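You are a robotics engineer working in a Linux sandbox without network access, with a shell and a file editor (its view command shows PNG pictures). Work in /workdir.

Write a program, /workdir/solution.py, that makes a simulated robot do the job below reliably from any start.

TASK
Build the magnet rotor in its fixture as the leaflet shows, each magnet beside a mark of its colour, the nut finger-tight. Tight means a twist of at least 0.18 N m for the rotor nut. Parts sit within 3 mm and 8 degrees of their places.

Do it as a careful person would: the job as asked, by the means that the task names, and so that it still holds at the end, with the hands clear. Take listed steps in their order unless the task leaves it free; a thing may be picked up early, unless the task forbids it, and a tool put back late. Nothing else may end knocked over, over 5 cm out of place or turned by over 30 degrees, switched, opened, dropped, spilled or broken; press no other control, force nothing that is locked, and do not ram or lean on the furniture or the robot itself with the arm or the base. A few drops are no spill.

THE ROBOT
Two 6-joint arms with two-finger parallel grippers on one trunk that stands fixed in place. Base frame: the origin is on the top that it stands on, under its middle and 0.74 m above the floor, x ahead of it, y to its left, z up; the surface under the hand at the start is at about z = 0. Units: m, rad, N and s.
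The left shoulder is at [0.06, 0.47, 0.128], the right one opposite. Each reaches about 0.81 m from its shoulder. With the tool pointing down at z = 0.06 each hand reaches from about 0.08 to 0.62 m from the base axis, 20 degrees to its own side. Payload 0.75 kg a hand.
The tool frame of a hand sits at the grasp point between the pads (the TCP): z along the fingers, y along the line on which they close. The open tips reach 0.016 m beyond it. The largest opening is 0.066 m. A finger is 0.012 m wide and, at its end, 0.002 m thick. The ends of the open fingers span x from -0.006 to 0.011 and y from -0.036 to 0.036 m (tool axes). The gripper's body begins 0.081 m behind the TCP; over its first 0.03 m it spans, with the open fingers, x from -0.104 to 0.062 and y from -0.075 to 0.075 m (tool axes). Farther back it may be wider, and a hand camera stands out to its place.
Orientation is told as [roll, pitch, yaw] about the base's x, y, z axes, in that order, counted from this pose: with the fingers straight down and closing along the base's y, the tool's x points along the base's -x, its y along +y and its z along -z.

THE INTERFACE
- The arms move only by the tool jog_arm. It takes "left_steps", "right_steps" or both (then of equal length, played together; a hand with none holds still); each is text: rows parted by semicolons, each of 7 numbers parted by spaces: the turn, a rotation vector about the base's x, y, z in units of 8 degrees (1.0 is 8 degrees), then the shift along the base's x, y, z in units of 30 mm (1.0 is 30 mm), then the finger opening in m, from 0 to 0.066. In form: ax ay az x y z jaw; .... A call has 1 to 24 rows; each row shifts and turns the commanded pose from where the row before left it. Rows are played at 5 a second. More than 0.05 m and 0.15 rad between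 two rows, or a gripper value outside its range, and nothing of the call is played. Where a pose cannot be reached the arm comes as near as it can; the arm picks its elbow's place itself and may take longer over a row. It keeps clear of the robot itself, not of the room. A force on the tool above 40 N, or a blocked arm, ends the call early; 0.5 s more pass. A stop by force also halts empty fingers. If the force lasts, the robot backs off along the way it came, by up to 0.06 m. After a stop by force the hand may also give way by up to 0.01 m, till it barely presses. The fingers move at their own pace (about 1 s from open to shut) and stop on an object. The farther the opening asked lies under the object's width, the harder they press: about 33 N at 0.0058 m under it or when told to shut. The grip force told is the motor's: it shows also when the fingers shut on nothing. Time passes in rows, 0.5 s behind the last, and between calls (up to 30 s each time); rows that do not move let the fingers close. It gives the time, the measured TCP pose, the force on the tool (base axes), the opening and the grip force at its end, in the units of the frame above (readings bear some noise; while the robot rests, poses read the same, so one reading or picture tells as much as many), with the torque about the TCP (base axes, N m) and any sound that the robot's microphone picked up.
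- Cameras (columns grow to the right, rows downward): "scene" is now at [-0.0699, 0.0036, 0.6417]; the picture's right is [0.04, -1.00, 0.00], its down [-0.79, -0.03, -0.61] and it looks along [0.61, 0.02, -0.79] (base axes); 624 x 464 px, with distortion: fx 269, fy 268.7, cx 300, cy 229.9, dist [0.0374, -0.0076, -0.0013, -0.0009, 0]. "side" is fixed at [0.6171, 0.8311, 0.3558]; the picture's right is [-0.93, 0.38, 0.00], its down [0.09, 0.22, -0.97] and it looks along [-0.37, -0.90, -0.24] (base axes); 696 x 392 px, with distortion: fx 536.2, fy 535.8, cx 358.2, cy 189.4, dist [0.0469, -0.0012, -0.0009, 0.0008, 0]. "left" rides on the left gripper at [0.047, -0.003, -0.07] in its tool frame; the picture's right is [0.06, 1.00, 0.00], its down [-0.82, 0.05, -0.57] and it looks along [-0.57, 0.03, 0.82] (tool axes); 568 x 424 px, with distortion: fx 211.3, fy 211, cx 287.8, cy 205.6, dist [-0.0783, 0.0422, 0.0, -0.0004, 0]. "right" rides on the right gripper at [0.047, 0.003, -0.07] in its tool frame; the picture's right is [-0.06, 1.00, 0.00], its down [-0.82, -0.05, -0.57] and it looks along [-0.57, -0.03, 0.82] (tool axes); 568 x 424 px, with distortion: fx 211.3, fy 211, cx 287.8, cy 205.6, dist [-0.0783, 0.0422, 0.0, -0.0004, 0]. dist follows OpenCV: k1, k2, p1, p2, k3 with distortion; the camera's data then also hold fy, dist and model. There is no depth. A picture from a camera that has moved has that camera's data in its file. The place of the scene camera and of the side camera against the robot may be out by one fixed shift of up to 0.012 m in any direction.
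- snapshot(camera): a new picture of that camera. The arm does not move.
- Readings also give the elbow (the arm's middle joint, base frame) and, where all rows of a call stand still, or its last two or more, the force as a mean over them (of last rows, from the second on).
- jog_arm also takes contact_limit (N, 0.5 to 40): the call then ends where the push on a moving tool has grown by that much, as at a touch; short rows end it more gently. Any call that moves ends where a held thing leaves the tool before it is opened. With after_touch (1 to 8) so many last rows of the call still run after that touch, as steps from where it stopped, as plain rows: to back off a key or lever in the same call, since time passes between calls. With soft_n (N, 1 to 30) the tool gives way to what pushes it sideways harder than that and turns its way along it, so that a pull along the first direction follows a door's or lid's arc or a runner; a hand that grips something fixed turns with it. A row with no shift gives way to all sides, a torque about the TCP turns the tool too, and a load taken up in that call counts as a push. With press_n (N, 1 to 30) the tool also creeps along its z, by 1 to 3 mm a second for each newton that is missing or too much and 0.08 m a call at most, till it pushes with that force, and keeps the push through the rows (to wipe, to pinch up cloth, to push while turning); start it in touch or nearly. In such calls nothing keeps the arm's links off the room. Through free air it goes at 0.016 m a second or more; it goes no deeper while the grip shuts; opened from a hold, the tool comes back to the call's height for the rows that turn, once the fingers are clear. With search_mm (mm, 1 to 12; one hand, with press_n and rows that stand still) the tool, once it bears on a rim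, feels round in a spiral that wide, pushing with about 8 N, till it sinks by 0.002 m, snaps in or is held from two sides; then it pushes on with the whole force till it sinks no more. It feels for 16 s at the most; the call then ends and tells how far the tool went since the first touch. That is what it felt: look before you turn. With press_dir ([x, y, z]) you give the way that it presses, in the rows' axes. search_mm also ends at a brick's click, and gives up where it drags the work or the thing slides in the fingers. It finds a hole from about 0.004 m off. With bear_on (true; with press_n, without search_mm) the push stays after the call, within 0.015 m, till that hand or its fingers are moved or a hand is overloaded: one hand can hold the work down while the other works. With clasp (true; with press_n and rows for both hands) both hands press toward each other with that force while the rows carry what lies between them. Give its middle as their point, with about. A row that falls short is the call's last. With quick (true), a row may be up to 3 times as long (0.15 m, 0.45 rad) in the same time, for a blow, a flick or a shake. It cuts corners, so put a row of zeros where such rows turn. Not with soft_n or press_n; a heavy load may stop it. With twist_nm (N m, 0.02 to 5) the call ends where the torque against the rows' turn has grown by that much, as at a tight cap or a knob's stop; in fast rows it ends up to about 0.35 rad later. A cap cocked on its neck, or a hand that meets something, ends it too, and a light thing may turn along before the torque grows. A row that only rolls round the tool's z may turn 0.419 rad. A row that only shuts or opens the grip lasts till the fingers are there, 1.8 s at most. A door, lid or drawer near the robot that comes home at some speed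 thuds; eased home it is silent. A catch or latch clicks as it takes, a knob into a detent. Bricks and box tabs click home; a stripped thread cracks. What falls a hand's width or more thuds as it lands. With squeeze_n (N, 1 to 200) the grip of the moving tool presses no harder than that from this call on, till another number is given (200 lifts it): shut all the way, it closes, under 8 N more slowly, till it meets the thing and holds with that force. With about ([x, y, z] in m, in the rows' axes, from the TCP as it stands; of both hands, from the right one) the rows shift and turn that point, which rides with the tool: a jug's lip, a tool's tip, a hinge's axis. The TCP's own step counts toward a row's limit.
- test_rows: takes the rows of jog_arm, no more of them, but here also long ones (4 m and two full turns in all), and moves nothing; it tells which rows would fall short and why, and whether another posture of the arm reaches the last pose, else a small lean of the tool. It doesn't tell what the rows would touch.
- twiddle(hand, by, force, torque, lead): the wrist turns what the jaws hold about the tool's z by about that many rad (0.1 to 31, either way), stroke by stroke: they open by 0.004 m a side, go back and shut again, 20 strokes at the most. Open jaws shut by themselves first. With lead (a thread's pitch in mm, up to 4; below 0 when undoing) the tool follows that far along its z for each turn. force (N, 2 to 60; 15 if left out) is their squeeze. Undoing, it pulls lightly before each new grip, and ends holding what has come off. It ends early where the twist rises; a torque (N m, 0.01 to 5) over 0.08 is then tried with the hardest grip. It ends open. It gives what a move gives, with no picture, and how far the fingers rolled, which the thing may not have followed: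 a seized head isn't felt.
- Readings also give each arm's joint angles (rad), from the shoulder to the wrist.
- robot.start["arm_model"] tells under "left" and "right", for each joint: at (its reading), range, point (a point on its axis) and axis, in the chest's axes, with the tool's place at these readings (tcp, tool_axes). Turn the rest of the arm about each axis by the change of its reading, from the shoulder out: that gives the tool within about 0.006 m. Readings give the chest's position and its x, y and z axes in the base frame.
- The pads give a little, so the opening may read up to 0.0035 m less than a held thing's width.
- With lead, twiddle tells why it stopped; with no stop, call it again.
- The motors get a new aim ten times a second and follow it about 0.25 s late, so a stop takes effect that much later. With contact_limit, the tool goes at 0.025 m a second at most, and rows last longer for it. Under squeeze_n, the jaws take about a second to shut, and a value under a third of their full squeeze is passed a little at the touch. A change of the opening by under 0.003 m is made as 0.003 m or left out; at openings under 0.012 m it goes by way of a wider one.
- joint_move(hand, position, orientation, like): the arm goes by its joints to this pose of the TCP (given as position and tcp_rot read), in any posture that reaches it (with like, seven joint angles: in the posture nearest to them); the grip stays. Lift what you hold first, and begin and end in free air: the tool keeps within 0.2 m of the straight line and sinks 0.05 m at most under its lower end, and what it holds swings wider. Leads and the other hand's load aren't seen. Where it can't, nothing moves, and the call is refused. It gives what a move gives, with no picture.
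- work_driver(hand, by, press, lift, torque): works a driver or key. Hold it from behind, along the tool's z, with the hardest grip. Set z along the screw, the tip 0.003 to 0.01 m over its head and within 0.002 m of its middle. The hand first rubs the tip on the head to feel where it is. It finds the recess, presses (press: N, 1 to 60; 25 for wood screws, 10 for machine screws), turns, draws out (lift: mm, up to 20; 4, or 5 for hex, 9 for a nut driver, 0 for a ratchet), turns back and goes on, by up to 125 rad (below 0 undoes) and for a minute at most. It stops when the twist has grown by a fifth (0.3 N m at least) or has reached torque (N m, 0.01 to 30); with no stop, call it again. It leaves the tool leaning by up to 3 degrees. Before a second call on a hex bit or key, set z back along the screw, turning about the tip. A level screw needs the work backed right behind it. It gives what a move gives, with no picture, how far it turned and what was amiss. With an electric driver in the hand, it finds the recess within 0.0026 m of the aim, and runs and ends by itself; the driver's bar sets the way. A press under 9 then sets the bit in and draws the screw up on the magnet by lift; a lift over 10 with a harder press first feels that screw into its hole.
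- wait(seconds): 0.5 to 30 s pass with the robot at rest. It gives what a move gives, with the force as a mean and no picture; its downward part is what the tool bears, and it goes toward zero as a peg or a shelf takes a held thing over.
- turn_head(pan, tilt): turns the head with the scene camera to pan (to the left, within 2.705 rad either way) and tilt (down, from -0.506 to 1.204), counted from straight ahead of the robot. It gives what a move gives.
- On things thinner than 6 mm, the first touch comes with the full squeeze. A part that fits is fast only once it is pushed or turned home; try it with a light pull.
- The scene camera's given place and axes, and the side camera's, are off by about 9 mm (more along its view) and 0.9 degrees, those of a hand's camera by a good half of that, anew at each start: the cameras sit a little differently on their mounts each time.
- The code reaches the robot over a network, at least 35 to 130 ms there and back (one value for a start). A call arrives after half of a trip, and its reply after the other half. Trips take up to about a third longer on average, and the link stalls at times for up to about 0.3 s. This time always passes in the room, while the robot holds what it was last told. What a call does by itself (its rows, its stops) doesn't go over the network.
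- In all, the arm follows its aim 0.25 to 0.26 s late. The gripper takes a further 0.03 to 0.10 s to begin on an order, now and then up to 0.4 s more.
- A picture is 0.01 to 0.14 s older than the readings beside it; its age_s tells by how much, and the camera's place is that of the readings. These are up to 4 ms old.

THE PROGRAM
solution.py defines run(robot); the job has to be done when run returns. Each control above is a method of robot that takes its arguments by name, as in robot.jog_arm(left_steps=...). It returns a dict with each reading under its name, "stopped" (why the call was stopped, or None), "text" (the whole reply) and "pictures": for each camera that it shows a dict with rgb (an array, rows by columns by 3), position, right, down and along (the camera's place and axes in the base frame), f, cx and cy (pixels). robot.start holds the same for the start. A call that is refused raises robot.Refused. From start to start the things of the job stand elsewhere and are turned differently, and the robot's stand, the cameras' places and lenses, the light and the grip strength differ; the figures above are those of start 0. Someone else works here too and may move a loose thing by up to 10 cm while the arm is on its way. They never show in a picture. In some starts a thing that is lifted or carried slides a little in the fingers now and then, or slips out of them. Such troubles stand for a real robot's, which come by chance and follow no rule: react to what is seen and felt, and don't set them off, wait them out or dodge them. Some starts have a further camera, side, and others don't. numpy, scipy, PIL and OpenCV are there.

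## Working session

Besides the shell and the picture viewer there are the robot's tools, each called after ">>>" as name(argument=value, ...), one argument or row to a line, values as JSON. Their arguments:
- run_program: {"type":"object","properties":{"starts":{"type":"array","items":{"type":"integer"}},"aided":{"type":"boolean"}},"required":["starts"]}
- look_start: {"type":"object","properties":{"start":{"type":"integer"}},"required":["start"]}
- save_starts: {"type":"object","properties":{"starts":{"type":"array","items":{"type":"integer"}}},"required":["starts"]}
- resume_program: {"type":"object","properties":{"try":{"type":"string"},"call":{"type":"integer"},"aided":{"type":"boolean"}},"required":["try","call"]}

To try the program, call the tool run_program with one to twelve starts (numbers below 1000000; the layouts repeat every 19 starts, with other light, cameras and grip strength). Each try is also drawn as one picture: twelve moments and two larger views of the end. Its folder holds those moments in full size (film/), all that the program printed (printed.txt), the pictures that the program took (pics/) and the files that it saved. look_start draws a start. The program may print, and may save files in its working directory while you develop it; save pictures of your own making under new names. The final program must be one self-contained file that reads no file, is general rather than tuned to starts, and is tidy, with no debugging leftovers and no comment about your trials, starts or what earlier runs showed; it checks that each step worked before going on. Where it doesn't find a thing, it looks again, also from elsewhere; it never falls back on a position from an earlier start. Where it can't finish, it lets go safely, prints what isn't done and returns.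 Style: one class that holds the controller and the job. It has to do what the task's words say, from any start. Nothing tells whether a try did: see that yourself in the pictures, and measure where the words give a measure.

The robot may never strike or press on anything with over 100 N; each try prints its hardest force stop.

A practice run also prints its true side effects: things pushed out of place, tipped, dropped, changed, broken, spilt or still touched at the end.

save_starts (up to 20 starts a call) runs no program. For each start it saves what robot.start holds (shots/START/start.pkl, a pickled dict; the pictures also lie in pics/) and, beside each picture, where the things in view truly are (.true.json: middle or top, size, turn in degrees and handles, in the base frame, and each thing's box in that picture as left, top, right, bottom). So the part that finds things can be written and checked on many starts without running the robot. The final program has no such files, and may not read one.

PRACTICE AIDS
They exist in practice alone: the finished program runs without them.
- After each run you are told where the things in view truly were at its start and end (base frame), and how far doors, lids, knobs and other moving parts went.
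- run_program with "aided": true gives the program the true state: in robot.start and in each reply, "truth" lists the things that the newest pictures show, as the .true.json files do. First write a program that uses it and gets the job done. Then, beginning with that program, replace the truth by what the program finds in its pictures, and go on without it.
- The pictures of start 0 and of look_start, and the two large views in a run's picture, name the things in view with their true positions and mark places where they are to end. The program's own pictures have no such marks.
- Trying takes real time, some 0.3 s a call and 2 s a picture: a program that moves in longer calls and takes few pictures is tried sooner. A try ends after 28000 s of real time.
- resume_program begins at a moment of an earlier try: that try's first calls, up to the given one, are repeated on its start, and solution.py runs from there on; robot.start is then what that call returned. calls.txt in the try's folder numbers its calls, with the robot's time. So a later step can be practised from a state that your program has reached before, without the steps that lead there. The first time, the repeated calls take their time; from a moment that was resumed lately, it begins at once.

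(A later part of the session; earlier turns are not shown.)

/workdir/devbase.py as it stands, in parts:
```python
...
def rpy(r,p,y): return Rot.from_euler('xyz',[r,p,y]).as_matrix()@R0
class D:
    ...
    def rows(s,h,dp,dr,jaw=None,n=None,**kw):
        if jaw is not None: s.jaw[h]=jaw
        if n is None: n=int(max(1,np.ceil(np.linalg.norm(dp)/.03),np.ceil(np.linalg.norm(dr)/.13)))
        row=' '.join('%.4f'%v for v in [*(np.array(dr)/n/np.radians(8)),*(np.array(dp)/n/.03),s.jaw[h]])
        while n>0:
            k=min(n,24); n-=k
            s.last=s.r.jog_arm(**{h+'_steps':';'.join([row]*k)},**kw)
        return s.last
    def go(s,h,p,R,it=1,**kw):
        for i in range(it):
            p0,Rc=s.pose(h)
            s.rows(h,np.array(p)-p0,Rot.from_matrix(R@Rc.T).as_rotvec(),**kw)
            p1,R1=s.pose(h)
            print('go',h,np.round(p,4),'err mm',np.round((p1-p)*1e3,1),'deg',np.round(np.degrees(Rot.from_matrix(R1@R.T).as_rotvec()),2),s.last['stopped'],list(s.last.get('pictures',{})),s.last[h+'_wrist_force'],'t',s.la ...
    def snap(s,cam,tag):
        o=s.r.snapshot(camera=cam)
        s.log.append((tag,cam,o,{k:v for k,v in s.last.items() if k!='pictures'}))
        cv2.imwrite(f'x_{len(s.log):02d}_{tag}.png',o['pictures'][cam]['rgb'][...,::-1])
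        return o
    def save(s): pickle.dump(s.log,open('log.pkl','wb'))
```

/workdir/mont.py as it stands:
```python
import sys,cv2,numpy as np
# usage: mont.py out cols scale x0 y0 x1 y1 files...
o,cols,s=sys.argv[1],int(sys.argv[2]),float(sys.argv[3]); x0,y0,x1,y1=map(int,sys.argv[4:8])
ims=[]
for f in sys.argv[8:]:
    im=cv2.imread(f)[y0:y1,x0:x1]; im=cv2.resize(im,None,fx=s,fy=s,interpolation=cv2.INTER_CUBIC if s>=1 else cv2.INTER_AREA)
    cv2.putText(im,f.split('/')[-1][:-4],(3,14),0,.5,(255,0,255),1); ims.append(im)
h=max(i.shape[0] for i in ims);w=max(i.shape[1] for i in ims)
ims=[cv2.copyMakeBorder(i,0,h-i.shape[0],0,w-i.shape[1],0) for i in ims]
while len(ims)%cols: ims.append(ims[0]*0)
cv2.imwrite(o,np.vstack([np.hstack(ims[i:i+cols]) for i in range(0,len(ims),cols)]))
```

```bash
cd /workdir; R=runs/004_start3; grep step $R/printed.txt | tr -s ' ' | cut -c1-170; ls $R/x_*; python3 mont.py v/a.png 4 2.2 190 0 390 290 $R/x_0{2,3,4,5,6,7,8}*.png $R/x_13*; python3 mont.py v/b.png 2 1.5 0 0 568 424 $R/x_09* $R/x_1[012]*
```

```text
step [0, 0, 30] (0, 0, 0) 1 -> [-1.6 3.9 15.2] [ 1.66 0.75 -0.01] dj [ 0. -15. -35. 0. 81. 0.] F [-0.1, 0.0, -6.2] 8.7 
step [0, 0, 0] (0, 0, 0) 1 -> [0. 0. 0.5] [ 0.11 -0.06 -0. ] dj [0. 0. 0. 0. 2. 0.] F [-0.2, 0.7, -6.8] 9.5 
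step [0, 0, 0] (0, 0, 0) 5 -> [ 0. -0.1 0.7] [-0.11 -0. 0. ] dj [ 0. 0. -2. 0. 0. 0.] F [1.0, -0.7, -6.1] 11.1 
step [0, 0, -2] (0, 0, 0) 1 -> [ 0.1 -0.1 0.3] [-0.11 -0. 0. ] dj [0. 0. 0. 0. 0. 0.] F [2.4, -2.3, -3.3] 11.9 
step [0, 0, -2] (0, 0, 0) 1 -> [ 0.3 -1.2 0.2] [-0.17 -0.06 0. ] dj [ 0. -2. 0. 0. -6. 0.] F [1.7, -3.8, -0.1] 12.7 
step [0, 0, -2] (0, 0, 0) 1 -> [ 0.5 -1.7 -0.1] [-0.52 -0.23 -0.11] dj [ 0. 0. 0. 0. -8. 0.] F [1.8, -6.5, 1.0] 13.6 
step [0, 0, -2] (0, 0, 0) 1 -> [ 0.6 -0.9 -0.1] [-0.34 -0.17 0. ] dj [ 0. 0. 0. 0. -6. 0.] F [2.3, -5.7, 2.8] 14.4 
step [0, 0, -2] (0, 0, 0) 1 -> [ 0.2 -0.5 -0.1] [-0.17 0. 0. ] dj [ 0. 0. 0. 0. -3. 0.] F [2.5, -4.1, 2.7] 15.2 
step [0, 0, -2] (0, 0, 0) 1 -> [ 0.1 0.2 -1.4] [-0.11 -0.11 0. ] dj [ 0. 0. 5. 0. -7. 0.] F [2.4, -4.1, 2.7] 16.0 
step [0, 0, 2] (0, 0, 0) 1 -> [ 0. 0.1 -0.1] [0. 0. 0.] dj [0. 0. 0. 0. 0. 0.] F [2.0, -4.2, 0.2] 16.8 
step [0, 0, 2] (0, 0, 0) 1 -> [-0.4 0.8 0. ] [ 0.23 0.11 -0. ] dj [0. 0. 0. 0. 3. 0.] F [0.1, 2.2, -2.2] 17.6 
step [0, 0, 2] (0, 0, 0) 1 -> [-0.5 1. 0.1] [ 0.29 0.17 -0. ] dj [0. 0. 0. 0. 6. 0.] F [-0.8, 1.7, -3.8] 18.5 
step [0, 0, 2] (0, 0, 0) 1 -> [-0.7 1. 0.2] [ 0.4 0.11 -0. ] dj [0. 0. 0. 2. 7. 0.] F [-1.4, 2.8, -5.0] 19.3 
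step [0, 0, 2] (0, 0, 0) 1 -> [-0.1 0.2 1. ] [ 0.17 0.11 -0. ] dj [ 0. 0. -3. 0. 7. 0.] F [-0.4, 1.8, -6.5] 20.1 
step [0, 0, 2] (0, 0, 0) 1 -> [0.1 0.3 0.8] [ 0.11 0.06 -0. ] dj [ 0. 0. -2. 0. 7. 0.] F [-0.7, 0.0, -5.9] 20.9 
step [2, 0, 0] (0, 0, 0) 1 -> [ 1.2 -0.7 1.5] [-0.17 -0.06 0. ] dj [-2. 0. -5. 0. 1. -2.] F [-1.4, 2.1, -5.8] 21.7 
step [2, 0, 0] (0, 0, 0) 1 -> [2.1 0. 1.3] [-0.11 -0.11 0.12] dj [-5. 0. -6. 0. 2. -5.] F [-2.5, 4.0, -5.5] 22.5 
step [2, 0, 0] (0, 0, 0) 1 -> [1.3 0.4 0.3] [-0.11 -0. -0.11] dj [-3. -2. 0. 0. 0. -3.] F [-1.0, 3.1, -3.4] 23.3 
step [2, 0, 0] (0, 0, 0) 1 -> [ 2.8 -0.4 1.3] [-0.17 -0.06 0.12] dj [-7. 0. -5. 0. 0. -6.] F [-3.4, 5.9, -4.4] 24.1 
step [2, 0, 0] (0, 0, 0) 1 -> [2. 0.6 0.8] [-0.11 -0. 0. ] dj [-6. 0. -2. 0. 2. -5.] F [-3.6, 6.5, -4.0] 24.9 
step [2, 0, 0] (0, 0, 0) 1 -> [ 2.5 -0.8 1.7] [-0.29 -0.17 0. ] dj [-5. 0. -7. 0. 0. -5.] F [-4.8, 8.0, -2.1] 25.7 
step [-2, 0, 0] (0, 0, 0) 1 -> [ 0. -0.1 0.1] [0. 0. 0.] dj [0. 0. 0. 0. 0. 0.] F [-2.6, 5.1, -1.8] 26.5 
step [-2, 0, 0] (0, 0, 0) 1 -> [-1.7 -1. 0.1] [-0. -0. -0.11] dj [5. 0. 0. 0. 1. 3.] F [-0.2, 0.6, -0.9] 27.4 
step [-2, 0, 0] (0, 0, 0) 1 -> [-1.7 -0.9 -0.3] [0. 0. 0.] dj [6. 0. 0. 0. 0. 4.] F [1.2, -3.9, 0.0] 28.2 
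step [-2, 0, 0] (0, 0, 0) 1 -> [-1.5 -0.7 0.1] [ 0.06 0. -0. ] dj [ 5. 0. 0. 0. -1. 5.] F [3.5, -7.3, 1.0] 29.0 
step [-2, 0, 0] (0, 0, 0) 1 -> [-2.6 0.8 -1.5] [ 0.23 0.11 -0.12] dj [5. 0. 6. 0. 0. 5.] F [4.8, -8.9, 0.4] 29.8 
step [-2, 0, 0] (0, 0, 0) 1 -> [-2.3 -0.1 -0.5] [ 0.06 -0. -0. ] dj [5. 0. 3. 0. 0. 4.] F [5.4, -10.5, 0.3] 30.6 
step [0, 0.5, 0] (0, 0, 0) 1 -> [-0.2 0.3 -0.4] [ 0.17 0.11 -0. ] dj [0. 0. 2. 0. 0. 0.] F [4.8, -9.7, 0.4] 31.4 
step [0, 0.5, 0] (0, 0, 0) 1 -> [-0.3 0.5 -0.6] [ 0.06 -0. -0. ] dj [0. 0. 2. 0. 0. 0.] F [5.5, -11.1, 0.3] 32.2 
step [0, 0.5, 0] (0, 0, 0) 1 -> [ 0. 0. -0.1] [0. 0. 0.] dj [ 0. 0. 0. 0. -2. 0.] F [3.5, -10.0, -0.3] 33.1 
step [0, 0.5, 0] (0, 0, 0) 1 -> [-0.3 0.9 -0.8] [0. 0. 0.] dj [ 0. -2. 3. 0. 0. 0.] F [4.9, -11.7, -0.4] 33.9 
step [0, 0.5, 0] (0, 0, 0) 1 -> [0. 0.1 0. ] [0. 0. 0.] dj [0. 0. 0. 0. 0. 0.] F [5.2, -10.9, -0.8] 34.7 
step [0, 0.5, 0] (0, 0, 0) 1 -> [-0.4 0.7 0.4] [ 0.11 0.11 -0. ] dj [ 0. -1. 4. 0. 0. 2.] F [5.3, -11.7, 0.8] 35.5 
step [0, -0.5, 0] (0, 0, 0) 1 -> [-0.1 0.1 0. ] [0. 0. 0.] dj [ 0. 0. 1. 0. -2. 0.] F [2.9, -6.9, -2.4] 36.3 
step [0, -0.5, 0] (0, 0, 0) 1 -> [0. 0. 0.] [-0.11 -0.11 0. ] dj [ 0. -2. 0. 0. 0. 0.] F [2.4, -6.1, -0.8] 37.1 
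step [0, -0.5, 0] (0, 0, 0) 1 -> [0. 0. 0.1] [0. 0. 0.] dj [0. 0. 0. 0. 0. 0.] F [3.0, -5.8, -1.7] 37.9 
step [0, -0.5, 0] (0, 0, 0) 1 -> [0. 0. 0.1] [0. 0. 0.] dj [0. 0. 0. 0. 0. 0.] F [1.6, -2.5, -1.4] 38.7 
step [0, -0.5, 0] (0, 0, 0) 1 -> [-0.1 -0.2 0.1] [0. 0. 0.] dj [0. 0. 0. 0. 0. 0.] F [-0.2, 1.8, -2.3] 39.5 
step [0, -0.5, 0] (0, 0, 0) 1 -> [-0.1 -0.1 0.1] [-0. -0. 0.11] dj [ 0. 0. -1. 0. 0. 0.] F [-1.1, 1.1, -3.7] 40.3 
step [0, 0, 0] [0, 0, 60] 10 -> [-0.2 -0.4 0.6] [ 0.38 -1.51 59.87] dj [ 4. 0. -2. -7. 2. 1052.] F [-1.1, 1.4, -3.1] 42.9 
step [0, 0, 0] (0, 0, 0) 1 -> [0. 0. 0.1] [-0.1 0.06 -0. ] dj [0. 0. 0. 2. 0. 0.] F [-0.2, 1.8, -2.9] 43.7 
step [0, 0, 0] [0, 0, -60] 10 -> [-1. -0.8 0.4] [ -0.54 1.28 -59.47] dj [ 0. 0. 0. 5. 0. -1042.] F [-0.4, 0.3, -2.4] 46.3 
step [0, 0, -30] (0, 0, 0) 1 -> [ 1. -2.3 -22.3] [-0.86 -0.41 -0.05] dj [ 0. 26. 42. 0. -86. -2.] F [0.4, -1.6, 3.7] 47.1 
step [0, 0, 30] (0, 0, 0) 1 -> [-2.4 5.3 16.6] [ 1.49 0.58 -0.01] dj [ 0. -23. -28. 0. 77. 0.] F [-0.5, 0.0, -5.2] 48.0 
step [0, 0, -30] (0, 0, 0) 10 -> [ 2.9 -6.2 -16.3] [-1.49 -0.69 -0.17] dj [ 0. 23. 24. 0. -77. -1.] F [1.1, -2.3, 4.1] 50.6 
step [0, 0, 30] (0, 0, 0) 10 -> [-1.4 4.9 15.3] [1.6 0.81 0.05] dj [ -2. -16. -31. 0. 81. -2.] F [0.2, -0.5, -6.9] 53.2 
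runs/004_start3/x_01_fix.png
runs/004_start3/x_02_fix.png
runs/004_start3/x_03_core.png
runs/004_start3/x_04_core.png
runs/004_start3/x_05_shaft.png
runs/004_start3/x_06_shaft.png
runs/004_start3/x_07_shaft.png
runs/004_start3/x_08_shaft.png
runs/004_start3/x_09_leaf.png
runs/004_start3/x_10_leaf.png
runs/004_start3/x_11_leaf.png
runs/004_start3/x_12_leaf.png
runs/004_start3/x_13_nut.png
```

View /workdir/v/a.png

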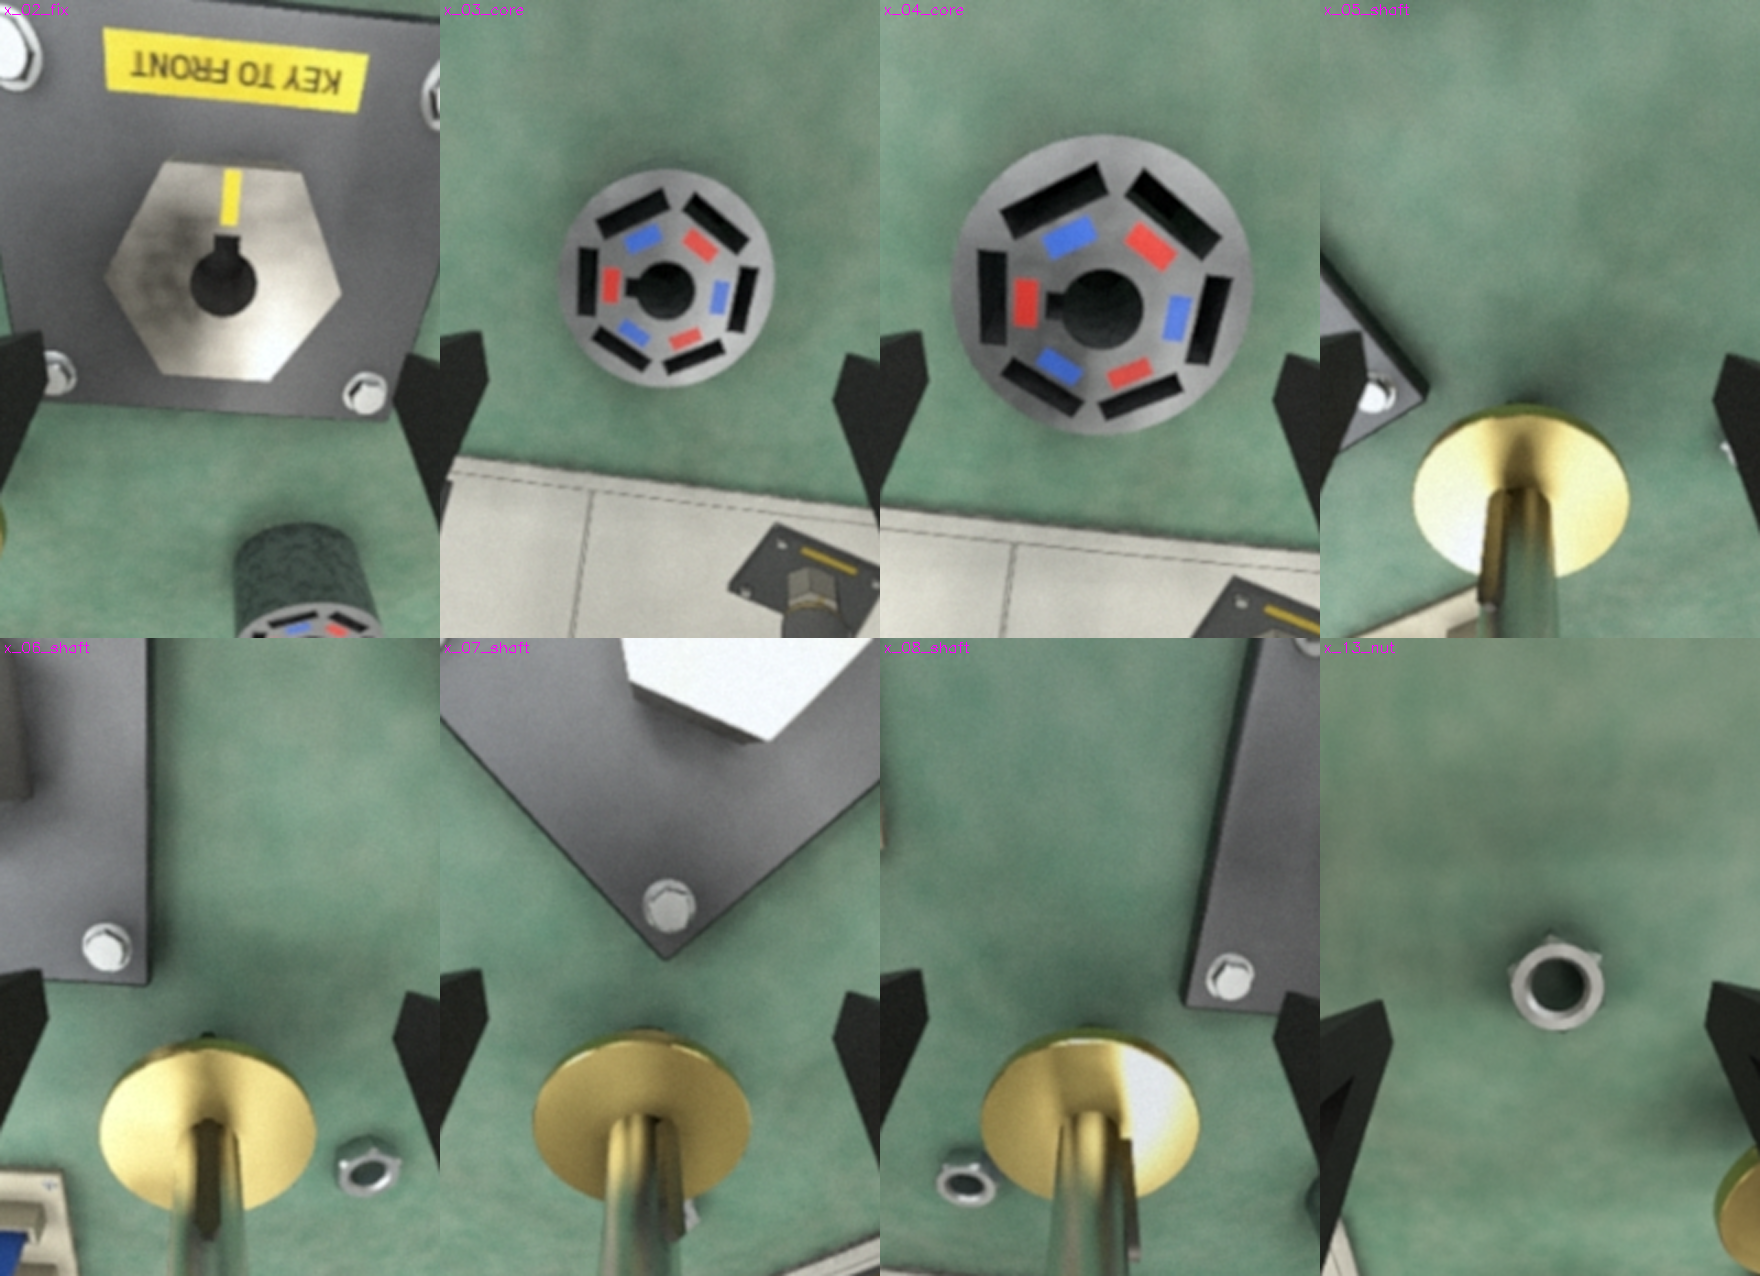

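View /workdir/v/b.png

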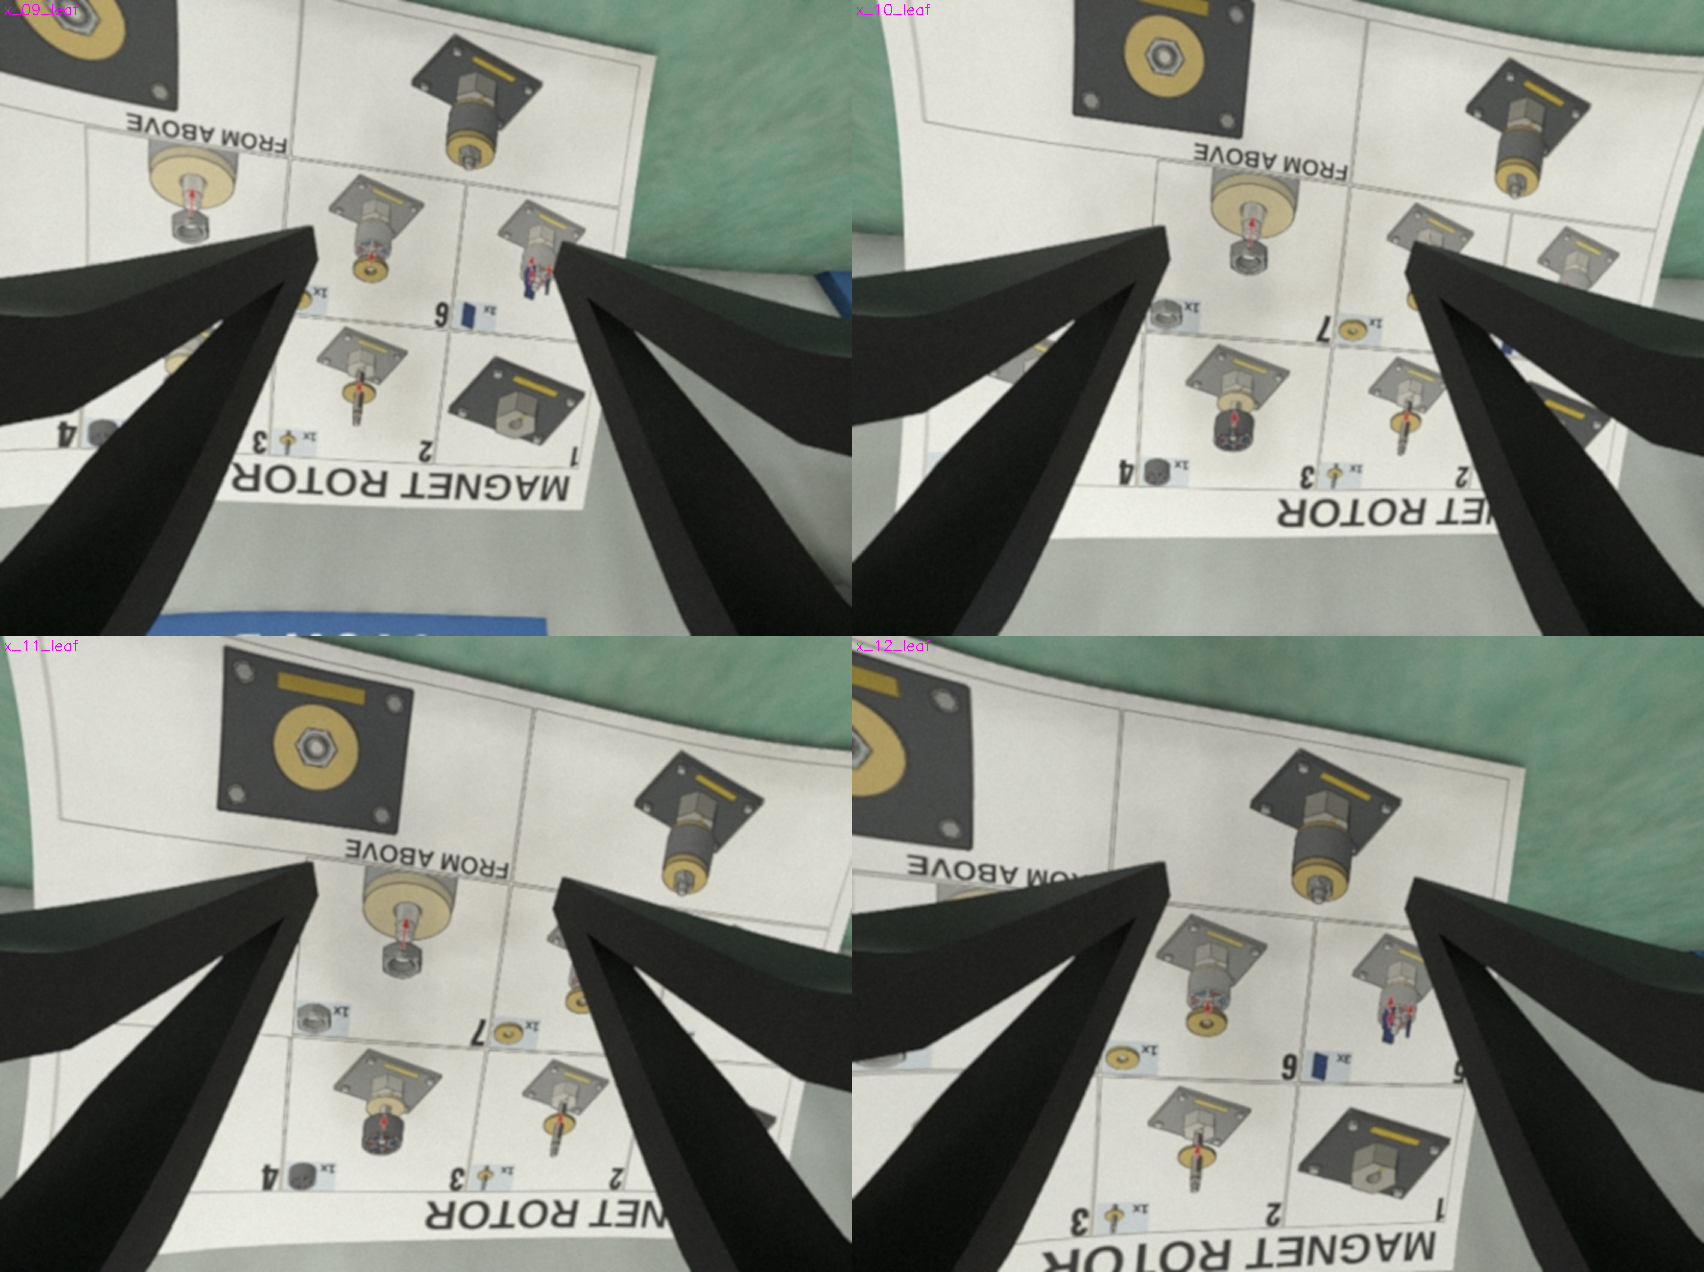

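```bash
cd /workdir; cat devbase.py > solution.py; cat >> solution.py <<'E'
def run(robot):
    d=D(robot)
    rng=np.random.default_rng(1)
    pickle.dump(robot.start,open('start.pkl','wb'))
    c=np.array([.2,-.05,0]) if robot.start['truth'][0]['centre'][0]<.2 else np.array([.25,-.05,0])
    d.go('left',[.25,.40,.25],rpy(0,0,0),it=1)
    for h in ('right','left'):
        d.go(h,c+[0,0,.16],rpy(0,0,0),it=2); d.snap(h,'fix')
        for yaw in ([0,.7,1.4,2.1,2.8,2.1,1.4,.7,0,-.7,-1.4,-2.,-1.4,-.7,0] if h=='right' else [0,-.7,-1.4,-2.1,-1.4,0,.7,1.4]):
            u=np.array([np.cos(yaw),np.sin(yaw),0])
            d.go(h,c-u*.0+[*rng.uniform(-.015,.015,2),rng.uniform(.08,.15)],rpy(*rng.uniform(-.08,.08,2),yaw),it=1)
            d.rows(h,[0,0,0],[0,0,0],n=2); d.snap(h,'fix')
        if h=='right':
            d.go(h,c+[.01,0,.1],rpy(0,0,0),it=2); d.snap(h,'hys')
            for dp,dr in [([0,0,.03],0),([0,0,-.03],0),([.02,0,0],0),([-.02,0,0],0),([0,.02,0],0),([0,-.02,0],0),([0,0,0],[.1,0,0]),([0,0,0],[-.1,0,0]),([0,0,0],[0,.1,0]),([0,0,0],[0,-.1,0]),([0,0,0],[0,0,.1]),([0,0,0],[0,0,-.1])]:
                dr=np.zeros(3)+dr; dp=np.array(dp)
                d.rows(h,dp,dr,n=3); d.rows(h,-dp,-dr,n=3); d.rows(h,[0,0,0],[0,0,0],n=2); d.snap(h,'hys')
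            for j in (.05,.035,.02,.005,0):
                d.rows(h,[0,0,0],[0,0,0],jaw=j,n=3); d.snap(h,'jaw')
            d.rows(h,[0,0,0],[0,0,0],jaw=.066,n=3)
            t=c+[-.025,-.21,0]
            for yaw,z in ((0,.15),(0,.09),(1.57,.09),(-1.57,.12)):
                u=np.array([np.cos(yaw),np.sin(yaw),0])
                d.go(h,t+[0,0,z],rpy(0,0,yaw),it=1);d.rows(h,[0,0,0],[0,0,0],n=2); d.snap(h,'tray')
            d.go('right',[.25,-.40,.25],rpy(0,0,0),it=1)
    d.save()
E
```

```text
(no output)
```

>>> run_program(
  starts=[11,30],
  aided=true,
)

```text
start 11: the program ran to its end; ended at 158 s after 152 calls; force stops 0; side effects: none; picture: runs/005_start11/film.png
truly, at the start (base frame, m): collared shaft middle [0.436, 0.146, 0.06], turned -105.0 degrees; rotor core middle [0.376, -0.007, 0.02], turned 120.0 degrees; red magnet middle [0.199, -0.216, 0.026], turned -90.0 degrees; blue magnet middle [0.251, -0.216, 0.026], turned -90.0 degrees; red magnet middle [0.199, -0.26, 0.026], turned -90.0 degrees; blue magnet middle [0.251, -0.26, 0.026], turned -90.0 degrees; red magnet middle [0.199, -0.304, 0.026], turned -90.0 degrees; blue magnet middle [0.251, -0.304, 0.026], turned -90.0 degrees; balance ring middle [0.222, 0.046, 0.005], turned 9.0 degrees; rotor nut middle [0.418, -0.216, 0.006], turned 137.0 degrees; leaflet middle [0.598, -0.065, 0.133], turned -91.0 degrees
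truly, at the end (base frame, m): collared shaft middle [0.436, 0.146, 0.06], turned -105.0 degrees; rotor core middle [0.376, -0.007, 0.02], turned 120.0 degrees; red magnet middle [0.199, -0.216, 0.026], turned -90.0 degrees; blue magnet middle [0.251, -0.216, 0.026], turned -90.0 degrees; red magnet middle [0.199, -0.26, 0.026], turned -90.0 degrees; blue magnet middle [0.251, -0.26, 0.026], turned -90.0 degrees; red magnet middle [0.199, -0.304, 0.026], turned -90.0 degrees; blue magnet middle [0.251, -0.304, 0.026], turned -90.0 degrees; balance ring middle [0.222, 0.046, 0.005], turned 9.0 degrees; rotor nut middle [0.418, -0.216, 0.006], turned 137.0 degrees; leaflet middle [0.598, -0.065, 0.133], turned -91.0 degrees
go right [ 0.2555 -0.0414  0.0934] err mm [ 0.5 -1.  10.9] deg [ 0.55 -1.39 -0.22] None [] [1.6, 4.0, 4.0] t 37.4
go right [ 0.2374 -0.0393  0.1403] err mm [  6.1  -3.7 -22.5] deg [-2.59  0.35  9.24] None [] [0.5, 0.7, -6.0] t 40.2
go right [ 0.2432 -0.0648  0.1252] err mm [0.4 2.9 4.4] deg [ 0.04  0.94 -1.21] None [] [6.3, 13.5, 1.2] t 42.9
go right [ 0.2435 -0.0585  0.1248] err mm [-1.5 -2.2  4.7] deg [0.74 1.39 0.03] None [] [-6.0, -8.8, -3.6] t 46.0
go right [ 0.2395 -0.0505  0.1426] err mm [1.1 0.1 2.6] deg [ 0.31  1.18 -0.24] None [] [-4.4, -13.1, -3.5] t 49.0
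go right [ 0.26 -0.05  0.1 ] err mm [-0.5  1.3  4.8] deg [ 0.12 -0.11  0.57] None [] [0.8, 2.1, 4.5] t 51.2
go right [ 0.26 -0.05  0.1 ] err mm [ 0.   1.3 -0.5] deg [ 0.29 -0.29  0.29] None [] [1.3, 2.2, 4.1] t 52.1
go right [ 0.225 -0.26   0.15 ] err mm [2.6 4.7 3.4] deg [ 0.29 -0.23  0.  ] None [] [5.0, 7.3, 1.0] t 108.9
go right [ 0.225 -0.26   0.09 ] err mm [-0.8 -1.9  4.9] deg [ 0.29 -0.23  0.06] None [] [0.4, 0.8, 4.6] t 111.3
go right [ 0.225 -0.26   0.09 ] err mm [-1.1 -2.2 -2.6] deg [-0.28  0.8  -0.23] None [] [-2.2, -4.3, 0.8] t 115.8
go right [ 0.225 -0.26   0.12 ] err mm [-1.1  0.4 -4.6] deg [-1.67  1.59  0.55] None [] [0.2, 0.6, -4.4] t 123.5
go right [ 0.25 -0.4   0.25] err mm [1.3 3.6 0.5] deg [ 0.52  2.63 -0.41] None [] [-1.5, 1.5, -6.3] t 127.9
go left [ 0.25 -0.05  0.16] err mm [-1.8  1.5 -6.9] deg [ 0.92 -0.29  0.  ] None [] [-6.7, 17.3, -4.9] t 131.8
go left [ 0.25 -0.05  0.16] err mm [-0.5 -1.1  0.3] deg [ 0.29 -0.11  0.11] None [] [-5.9, 17.8, -4.7] t 132.6
go left [ 0.2357 -0.0448  0.1443] err mm [  2.8   1.2 -13.6] deg [1.07 0.19 0.05] None [] [9.7, -25.2, 4.1] t 133.8
go left [ 0.2548 -0.0576  0.1338] err mm [-1.2  0.  13.2] deg [-0.99  1.21  0.26] None [] [-3.1, 6.4, -1.5] t 136.8
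go left [ 0.2369 -0.0402  0.0915] err mm [  1.2   1.3 -12.2] deg [ 1.24  1.32 -0.02] None [] [7.8, -19.8, 0.1] t 140.1
go left [ 0.2557 -0.0596  0.1077] err mm [-1.2 -0.4 12.2] deg [-1.09  0.97  0.1 ] None [] [-5.6, 13.1, -1.0] t 143.2
go left [ 0.2476 -0.0618  0.1243] err mm [ 1.2 -0.7  0.6] deg [ 0.26 -0.54 -0.42] None [] [-2.9, 8.0, -0.3] t 146.2
go left [ 0.2546 -0.0521  0.1407] err mm [ -2.3  -0.  -14.6] deg [ 2.51 -0.27 -0.29] None [] [5.5, -13.6, -0.4] t 150.2
go left [ 0.2453 -0.0487  0.0937] err mm [1.9 0.5 0.4] deg [ 1.18 -1.17  0.12] None [] [9.7, -25.9, 3.1] t 153.2
go left [ 0.2427 -0.0628  0.098 ] err mm [-1.1 -0.3 -0. ] deg [ 1.2  -1.32 -0.15] None [] [9.4, -25.4, 1.5] t 156.3

start 30: the program ran to its end; ended at 145 s after 152 calls; force stops 0; side effects: none; picture: runs/005_start30/film.png
truly, at the start (base frame, m): collared shaft middle [0.436, 0.146, 0.06], turned -105.0 degrees; rotor core middle [0.376, -0.007, 0.02], turned 120.0 degrees; red magnet middle [0.199, -0.216, 0.026], turned -90.0 degrees; blue magnet middle [0.251, -0.216, 0.026], turned -90.0 degrees; red magnet middle [0.199, -0.26, 0.026], turned -90.0 degrees; blue magnet middle [0.251, -0.26, 0.026], turned -90.0 degrees; red magnet middle [0.199, -0.304, 0.026], turned -90.0 degrees; blue magnet middle [0.251, -0.304, 0.026], turned -90.0 degrees; balance ring middle [0.222, 0.046, 0.005], turned 9.0 degrees; rotor nut middle [0.418, -0.216, 0.006], turned 137.0 degrees; leaflet middle [0.598, -0.065, 0.133], turned -91.0 degrees
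truly, at the end (base frame, m): collared shaft middle [0.436, 0.146, 0.06], turned -105.0 degrees; rotor core middle [0.376, -0.007, 0.02], turned 120.0 degrees; red magnet middle [0.199, -0.216, 0.026], turned -90.0 degrees; blue magnet middle [0.251, -0.216, 0.026], turned -90.0 degrees; red magnet middle [0.199, -0.26, 0.026], turned -90.0 degrees; blue magnet middle [0.251, -0.26, 0.026], turned -90.0 degrees; red magnet middle [0.199, -0.304, 0.026], turned -90.0 degrees; blue magnet middle [0.251, -0.304, 0.026], turned -90.0 degrees; balance ring middle [0.222, 0.046, 0.005], turned 9.0 degrees; rotor nut middle [0.418, -0.216, 0.006], turned 137.0 degrees; leaflet middle [0.598, -0.065, 0.133], turned -91.0 degrees
go right [ 0.2555 -0.0414  0.0934] err mm [ 0.9 -1.1 11.7] deg [ 0.28 -1.5   0.02] None [] [1.4, 2.5, 4.5] t 35.9
go right [ 0.2374 -0.0393  0.1403] err mm [  6.3  -3.1 -23.7] deg [-2.48  0.31  9.24] None [] [0.7, -0.3, -7.8] t 38.5
go right [ 0.2432 -0.0648  0.1252] err mm [-0.3  3.2  4.8] deg [ 0.77  1.06 -1.03] None [] [5.3, 11.0, -1.0] t 40.9
go right [ 0.2435 -0.0585  0.1248] err mm [-1.3 -3.1  6.7] deg [0.59 1.13 0.14] None [] [-4.1, -8.9, -1.5] t 43.7
go right [ 0.2395 -0.0505  0.1426] err mm [ 1.6 -0.8 -0.2] deg [ 0.14  0.78 -0.52] None [] [-5.8, -11.9, -3.3] t 46.4
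go right [ 0.26 -0.05  0.1 ] err mm [-1.2  3.   5.2] deg [ 0.4  -0.11  0.4 ] None [] [1.2, 2.2, 4.1] t 48.4
go right [ 0.26 -0.05  0.1 ] err mm [-0.1  0.7 -0.8] deg [0.   0.   0.17] None [] [0.7, 2.4, 3.4] t 49.1
go right [ 0.225 -0.26   0.15 ] err mm [1.5 4.7 2.8] deg [ 0.23 -0.11  0.06] None [] [5.5, 7.3, 1.7] t 100.3
go right [ 0.225 -0.26   0.09 ] err mm [-0.8 -2.7  6.1] deg [ 0.4  -0.29  0.12] None [] [0.3, 1.1, 4.4] t 102.4
go right [ 0.225 -0.26   0.09 ] err mm [-0.6 -2.5 -2.1] deg [-0.23  0.75 -0.35] None [] [-2.2, -2.8, 0.9] t 106.6
go right [ 0.225 -0.26   0.12 ] err mm [-0.6  0.  -6.5] deg [-1.5   1.48  0.44] None [] [0.3, 1.7, -6.7] t 113.7
go right [ 0.25 -0.4   0.25] err mm [1.7 2.5 0.9] deg [ 0.47  2.29 -0.7 ] None [] [0.3, 0.5, -5.7] t 117.9
go left [ 0.25 -0.05  0.16] err mm [-1.3  1.3 -4.4] deg [ 0.74 -0.   -0.23] None [] [-5.8, 16.6, -4.6] t 121.6
go left [ 0.25 -0.05  0.16] err mm [ 0.  -1.1 -2.5] deg [ 0.29 -0.06 -0.23] None [] [0.6, -3.9, 2.2] t 122.4
go left [ 0.2357 -0.0448  0.1443] err mm [ 3.8 -0.6 -6.6] deg [ 0.38 -0.15  0.38] None [] [4.1, -11.7, 0.5] t 123.2
go left [ 0.2548 -0.0576  0.1338] err mm [-2.3  1.2  8.6] deg [-0.46  1.13  0.35] None [] [-6.0, 13.3, -2.6] t 126.0
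go left [ 0.2369 -0.0402  0.0915] err mm [  0.    1.6 -12.9] deg [ 1.55  1.55 -0.02] None [] [7.9, -20.3, 0.6] t 128.7
go left [ 0.2557 -0.0596  0.1077] err mm [ 0.6 -0.7 12.4] deg [-1.36  0.86 -0.17] None [] [-7.8, 17.5, -3.6] t 131.5
go left [ 0.2476 -0.0618  0.1243] err mm [1.1 0.5 0.2] deg [ 0.22 -0.26 -0.3 ] None [] [-4.4, 12.5, -1.6] t 134.2
go left [ 0.2546 -0.0521  0.1407] err mm [ -2.7  -0.9 -12.3] deg [ 2.4  -0.38 -0.28] None [] [1.0, -1.6, -3.6] t 138.0
go left [ 0.2453 -0.0487  0.0937] err mm [1.9 0.7 0.4] deg [ 1.07 -1.04  0.01] None [] [-1.4, 3.8, -4.8] t 140.7
go left [ 0.2427 -0.0628  0.098 ] err mm [-0.5 -0.9 -4. ] deg [ 1.1  -1.24  0.08] None [] [9.2, -24.2, 1.8] t 143.6
```

```bash
cd /workdir; ls runs
```

```text
002_start3
003_start3
004_start3
005_start11
005_start30
```

```bash
cd /workdir; cat > geo.py <<'E'
import numpy as np, cv2, pickle
from scipy.spatial.transform import Rotation as Rot
from scipy.optimize import least_squares
R0=np.diag([-1.,1.,-1.])
def rpy(r,p,y): return Rot.from_euler('xyz',[r,p,y]).as_matrix()@R0
def T(R=np.eye(3),p=(0,0,0)):
    M=np.eye(4); M[:3,:3]=R; M[:3,3]=p; return M
def inv(M): return T(M[:3,:3].T,-M[:3,:3].T@M[:3,3])
def ex(v): return T(Rot.from_rotvec(v[3:]).as_matrix(),v[:3])
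def lg(M): return np.r_[M[:3,3],Rot.from_matrix(M[:3,:3]).as_rotvec()]
def ap(M,P): return np.asarray(P)@M[:3,:3].T+M[:3,3]
def fmt(M): v=lg(M); return f'{np.round(v[:3]*1e3,2)} {np.round(np.degrees(v[3:]),2)}'
class Cam:
    def __init__(s,p):
        s.rgb=p['rgb']; s.f=np.array([p['f'],p.get('fy',p['f'])]); s.c=np.array([p['cx'],p['cy']]); s.d=np.array(p.get('dist',np.zeros(5)))
        s.T=T(Rot.from_matrix(np.c_[p['right'],p['down'],p['along']]).as_matrix(),p['position'])
        s.img=s.rgb.astype(np.float32)
    def px(s,P):
        x=P[...,0]/P[...,2]; y=P[...,1]/P[...,2]; r=x*x+y*y; k1,k2,p1,p2,k3=s.d
        g=1+r*(k1+r*(k2+r*k3))
        return np.stack([x*g+2*p1*x*y+p2*(r+2*x*x),y*g+p1*(r+2*y*y)+2*p2*x*y],-1)*s.f+s.c
    def ray(s,uv):
        K=np.array([[s.f[0],0,s.c[0]],[0,s.f[1],s.c[1]],[0,0,1]])
        q=cv2.undistortPointsIter(np.asarray(uv,float).reshape(-1,1,2),K,s.d,None,None,(3,50,1e-9)).reshape(-1,2)
        return np.c_[q,np.ones(len(q))]
    def at(s,uv):
        sh=uv.shape[:-1]; uv=uv.astype(np.float32).reshape(-1,sh[-1],2)
        return cv2.remap(s.img,uv[...,0],uv[...,1],cv2.INTER_LINEAR,borderMode=cv2.BORDER_REPLICATE).reshape(*sh,3)
    def plane(s,M,half,res):
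        # M: plane frame in camera; picture up = +x, left = +y
        g=np.arange(-half,half+res/2,res); X,Y=np.meshgrid(-g,-g,indexing='ij')
        uv=s.px(ap(M,np.stack([X,Y,0*X],-1))).astype(np.float32)
        return cv2.remap(s.rgb,uv[...,0],uv[...,1],cv2.INTER_CUBIC)
def draw(cam,M,pts,S=2,box=None,im=None,col=(255,0,255)):
    if im is None: im=cv2.resize(cam.rgb[...,::-1],None,fx=S,fy=S,interpolation=cv2.INTER_CUBIC)
    for u in cam.px(ap(M,pts)):
        if np.all(np.abs(u)<5000): cv2.circle(im,tuple(np.round(((u+.5)*S-.5)*16).astype(int)),12,col,-1,cv2.LINE_AA,4)
    return im
def poly(V,z=None,step=.003,trim=.0007,closed=True):
    V=np.array(V,float)
    if z is not None: V=np.c_[V,np.full(len(V),z)]
    P=[];D=[]
    for a,b in zip(V if closed else V[:-1],np.roll(V,-1,0)):
        L=np.linalg.norm(b-a); t=(b-a)/L
        for s in np.linspace(trim,L-trim,max(2,int(L/step))): P.append(a+s*t); D.append(t)
    return np.c_[P,D]
def rect(x0,x1,y0,y1,z,**k): return poly([(x0,y0),(x1,y0),(x1,y1),(x0,y1)],z,**k)
def circ(r,z,c=(0,0),n=40,a0=0,a1=2*np.pi):
    a=np.linspace(a0,a1,n,endpoint=False)
    return np.c_[c[0]+r*np.cos(a),c[1]+r*np.sin(a),np.full(n,z),-np.sin(a),np.cos(a),0*a]
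def load(run): return pickle.load(open(f'runs/{run}/log.pkl','rb'))
def grid(ims,cols):
    h=max(i.shape[0] for i in ims);w=max(i.shape[1] for i in ims)
    ims=[cv2.copyMakeBorder(i,0,h-i.shape[0],0,w-i.shape[1],0) for i in ims]
    while len(ims)%cols: ims.append(ims[0]*0)
    return np.vstack([np.hstack(ims[i:i+cols]) for i in range(0,len(ims),cols)])
E
python3 - <<'E'
from geo import *
ims=[]
for run in ('005_start11','005_start30'):
    L=load(run)
    for i in (0,4,11):
        tag,h,o,rd=L[i]; c=Cam(o['pictures'][h])
        M=inv(c.T)@T(p=(.25,-.05,0))
        pts=np.r_[rect(-.045,.045,-.06,.06,.008),circ(.022,.04)][:,:3]
        ims.append(draw(c,M,pts,S=1))
cv2.imwrite('v/a.png',grid(ims,3))
E
```

```text
(no output)
```

View /workdir/v/a.png

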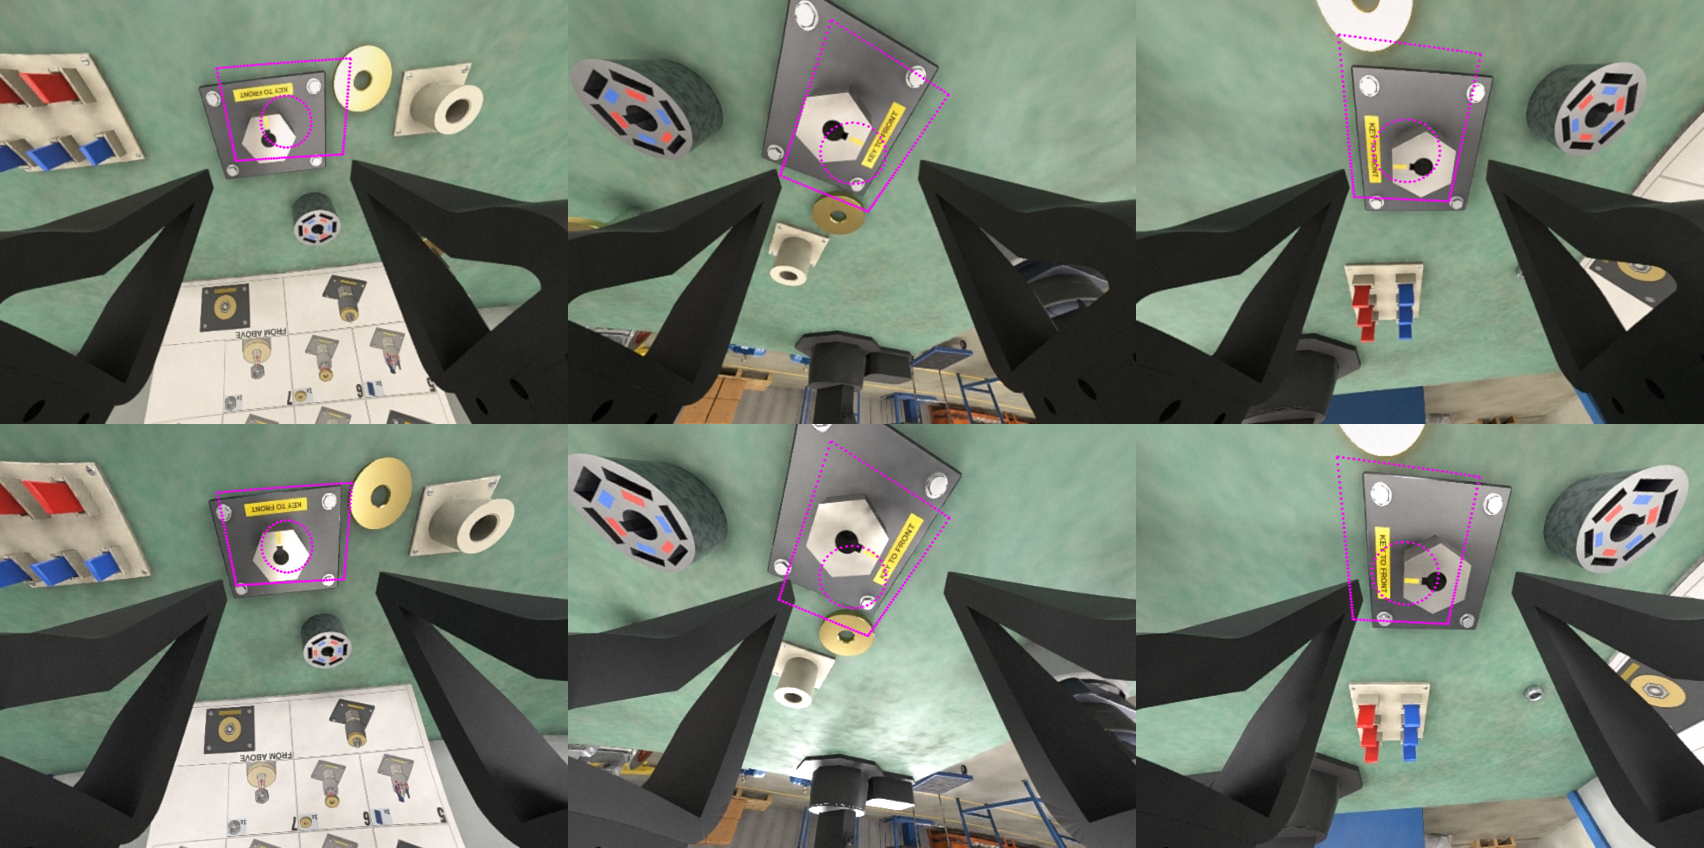

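```bash
cd /workdir; cat >> geo.py <<'E'
def normals(cam,M,E):
    P=ap(M,E[:,:3]); u=cam.px(P); t=cam.px(P+1e-4*E[:,3:6]@M[:3,:3].T)-u
    t/=np.linalg.norm(t,axis=1)[:,None]+1e-12
    return u,np.c_[-t[:,1],t[:,0]],t
def search(cam,M,E,rng,thr=8):
    u,n,t=normals(cam,M,E)
    s=np.arange(-rng-1,rng+1.01,.5)
    uv=u[:,None,None]+s[None,:,None,None]*n[:,None,None]+np.array([-1,0,1.])[None,None,:,None]*t[:,None,None]
    pr=cam.at(uv).mean(2)
    g=np.linalg.norm(pr[:,2:]-pr[:,:-2],axis=-1); s=s[1:-1]
    pk=(g[:,1:-1]>=g[:,2:])&(g[:,1:-1]>g[:,:-2])
    sc=np.sqrt(g[:,1:-1])*pk*np.exp(-.5*(s[1:-1]/rng)**2)
    k=sc.argmax(1)+1; i=np.arange(len(u)); a,b,c=g[i,k-1],g[i,k],g[i,k+1]
    d=s[k]+.5*np.clip(.5*(a-c)/np.minimum(a-2*b+c,-1e-6),-1,1)
    h,w=cam.rgb.shape[:2]
    ok=(b>thr)&(sc.max(1)>0)&(u[:,0]>3)&(u[:,0]<w-4)&(u[:,1]>3)&(u[:,1]<h-4)
    return u+d[:,None]*n,n,ok
def fit(cam,M,E,rngs=(6,4,3,2,2)):
    for rng in rngs:
        q,n,ok=search(cam,M,E,rng)
        f=lambda v:((cam.px(ap(M@ex(v),E[ok,:3]))-q[ok])*n[ok]).sum(1)
        r=least_squares(f,np.zeros(6),loss='cauchy',f_scale=rng/6,x_scale=[.001]*3+[.02]*3,max_nfev=15)
        M=M@ex(r.x)
    return M,np.mean(np.abs(r.fun)<.6)*ok.mean(),np.median(np.abs(r.fun))
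def coarse(cam,M,E,R=30):
    im=cv2.GaussianBlur(cam.img,(0,0),1.5); gx=cv2.Sobel(im,-1,1,0)/8; gy=cv2.Sobel(im,-1,0,1)/8
    u,n,t=normals(cam,M,E); S=np.zeros((2*R+1,2*R+1))
    p=R+200; gx=np.pad(gx,((p,p),(p,p),(0,0))); gy=np.pad(gy,((p,p),(p,p),(0,0)))
    for (x,y),(a,b) in zip(np.round(u).astype(int)+p,n):
        if R<=x<gx.shape[1]-R and R<=y<gx.shape[0]-R:
            sl=np.s_[y-R:y+R+1,x-R:x+R+1]
            S+=np.minimum(np.linalg.norm(gx[sl]*a+gy[sl]*b,axis=-1),15)-.5*np.minimum(np.linalg.norm(gx[sl]*b-gy[sl]*a,axis=-1),15)
    j,i=np.unravel_index(S.argmax(),S.shape); c=u.mean(0)
    a,b=cam.ray([c,c+[i-R,j-R]]); a/=np.linalg.norm(a); b/=np.linalg.norm(b)
    return T(Rot.from_rotvec(np.cross(a,b)).as_matrix())@M
E
python3 - <<'E'
from geo import *
L=load('005_start30'); ims=[]
for i in (0,11,17):
    tag,h,o,rd=L[i]; c=Cam(o['pictures'][h])
    M=inv(c.T)@T(p=(.25,-.05,0))
    E=rect(-.048,.048,-.06,.06,.008)
    M=coarse(c,M,E); M,q,m=fit(c,M,E,(10,8,6,4,3,2)); print(q,m,fmt(c.T@M))
    for z in (.008,.04):
        im=c.plane(M@T(p=(0,0,z)),.07,.00025)[...,::-1].copy()
        for k in range(0,561,40): cv2.line(im,(k,276),(k,284),(255,0,255)); cv2.line(im,(276,k),(284,k),(255,0,255))
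        ims.append(im)
cv2.imwrite('v/a.png',grid(ims[0::2]+ims[1::2],3))
E
```

```text
0.7361111111111112 0.22257887786019573 [257.52 -57.92   2.31] [ 0.08 -1.96  2.26]
0.6875 0.2511741919773801 [270.79 -54.21   4.86] [ 0.3  -1.2   2.58]
0.673611111111111 0.2499289820776868 [262.21 -55.5   -0.51] [-2.74  3.95  2.3 ]
```

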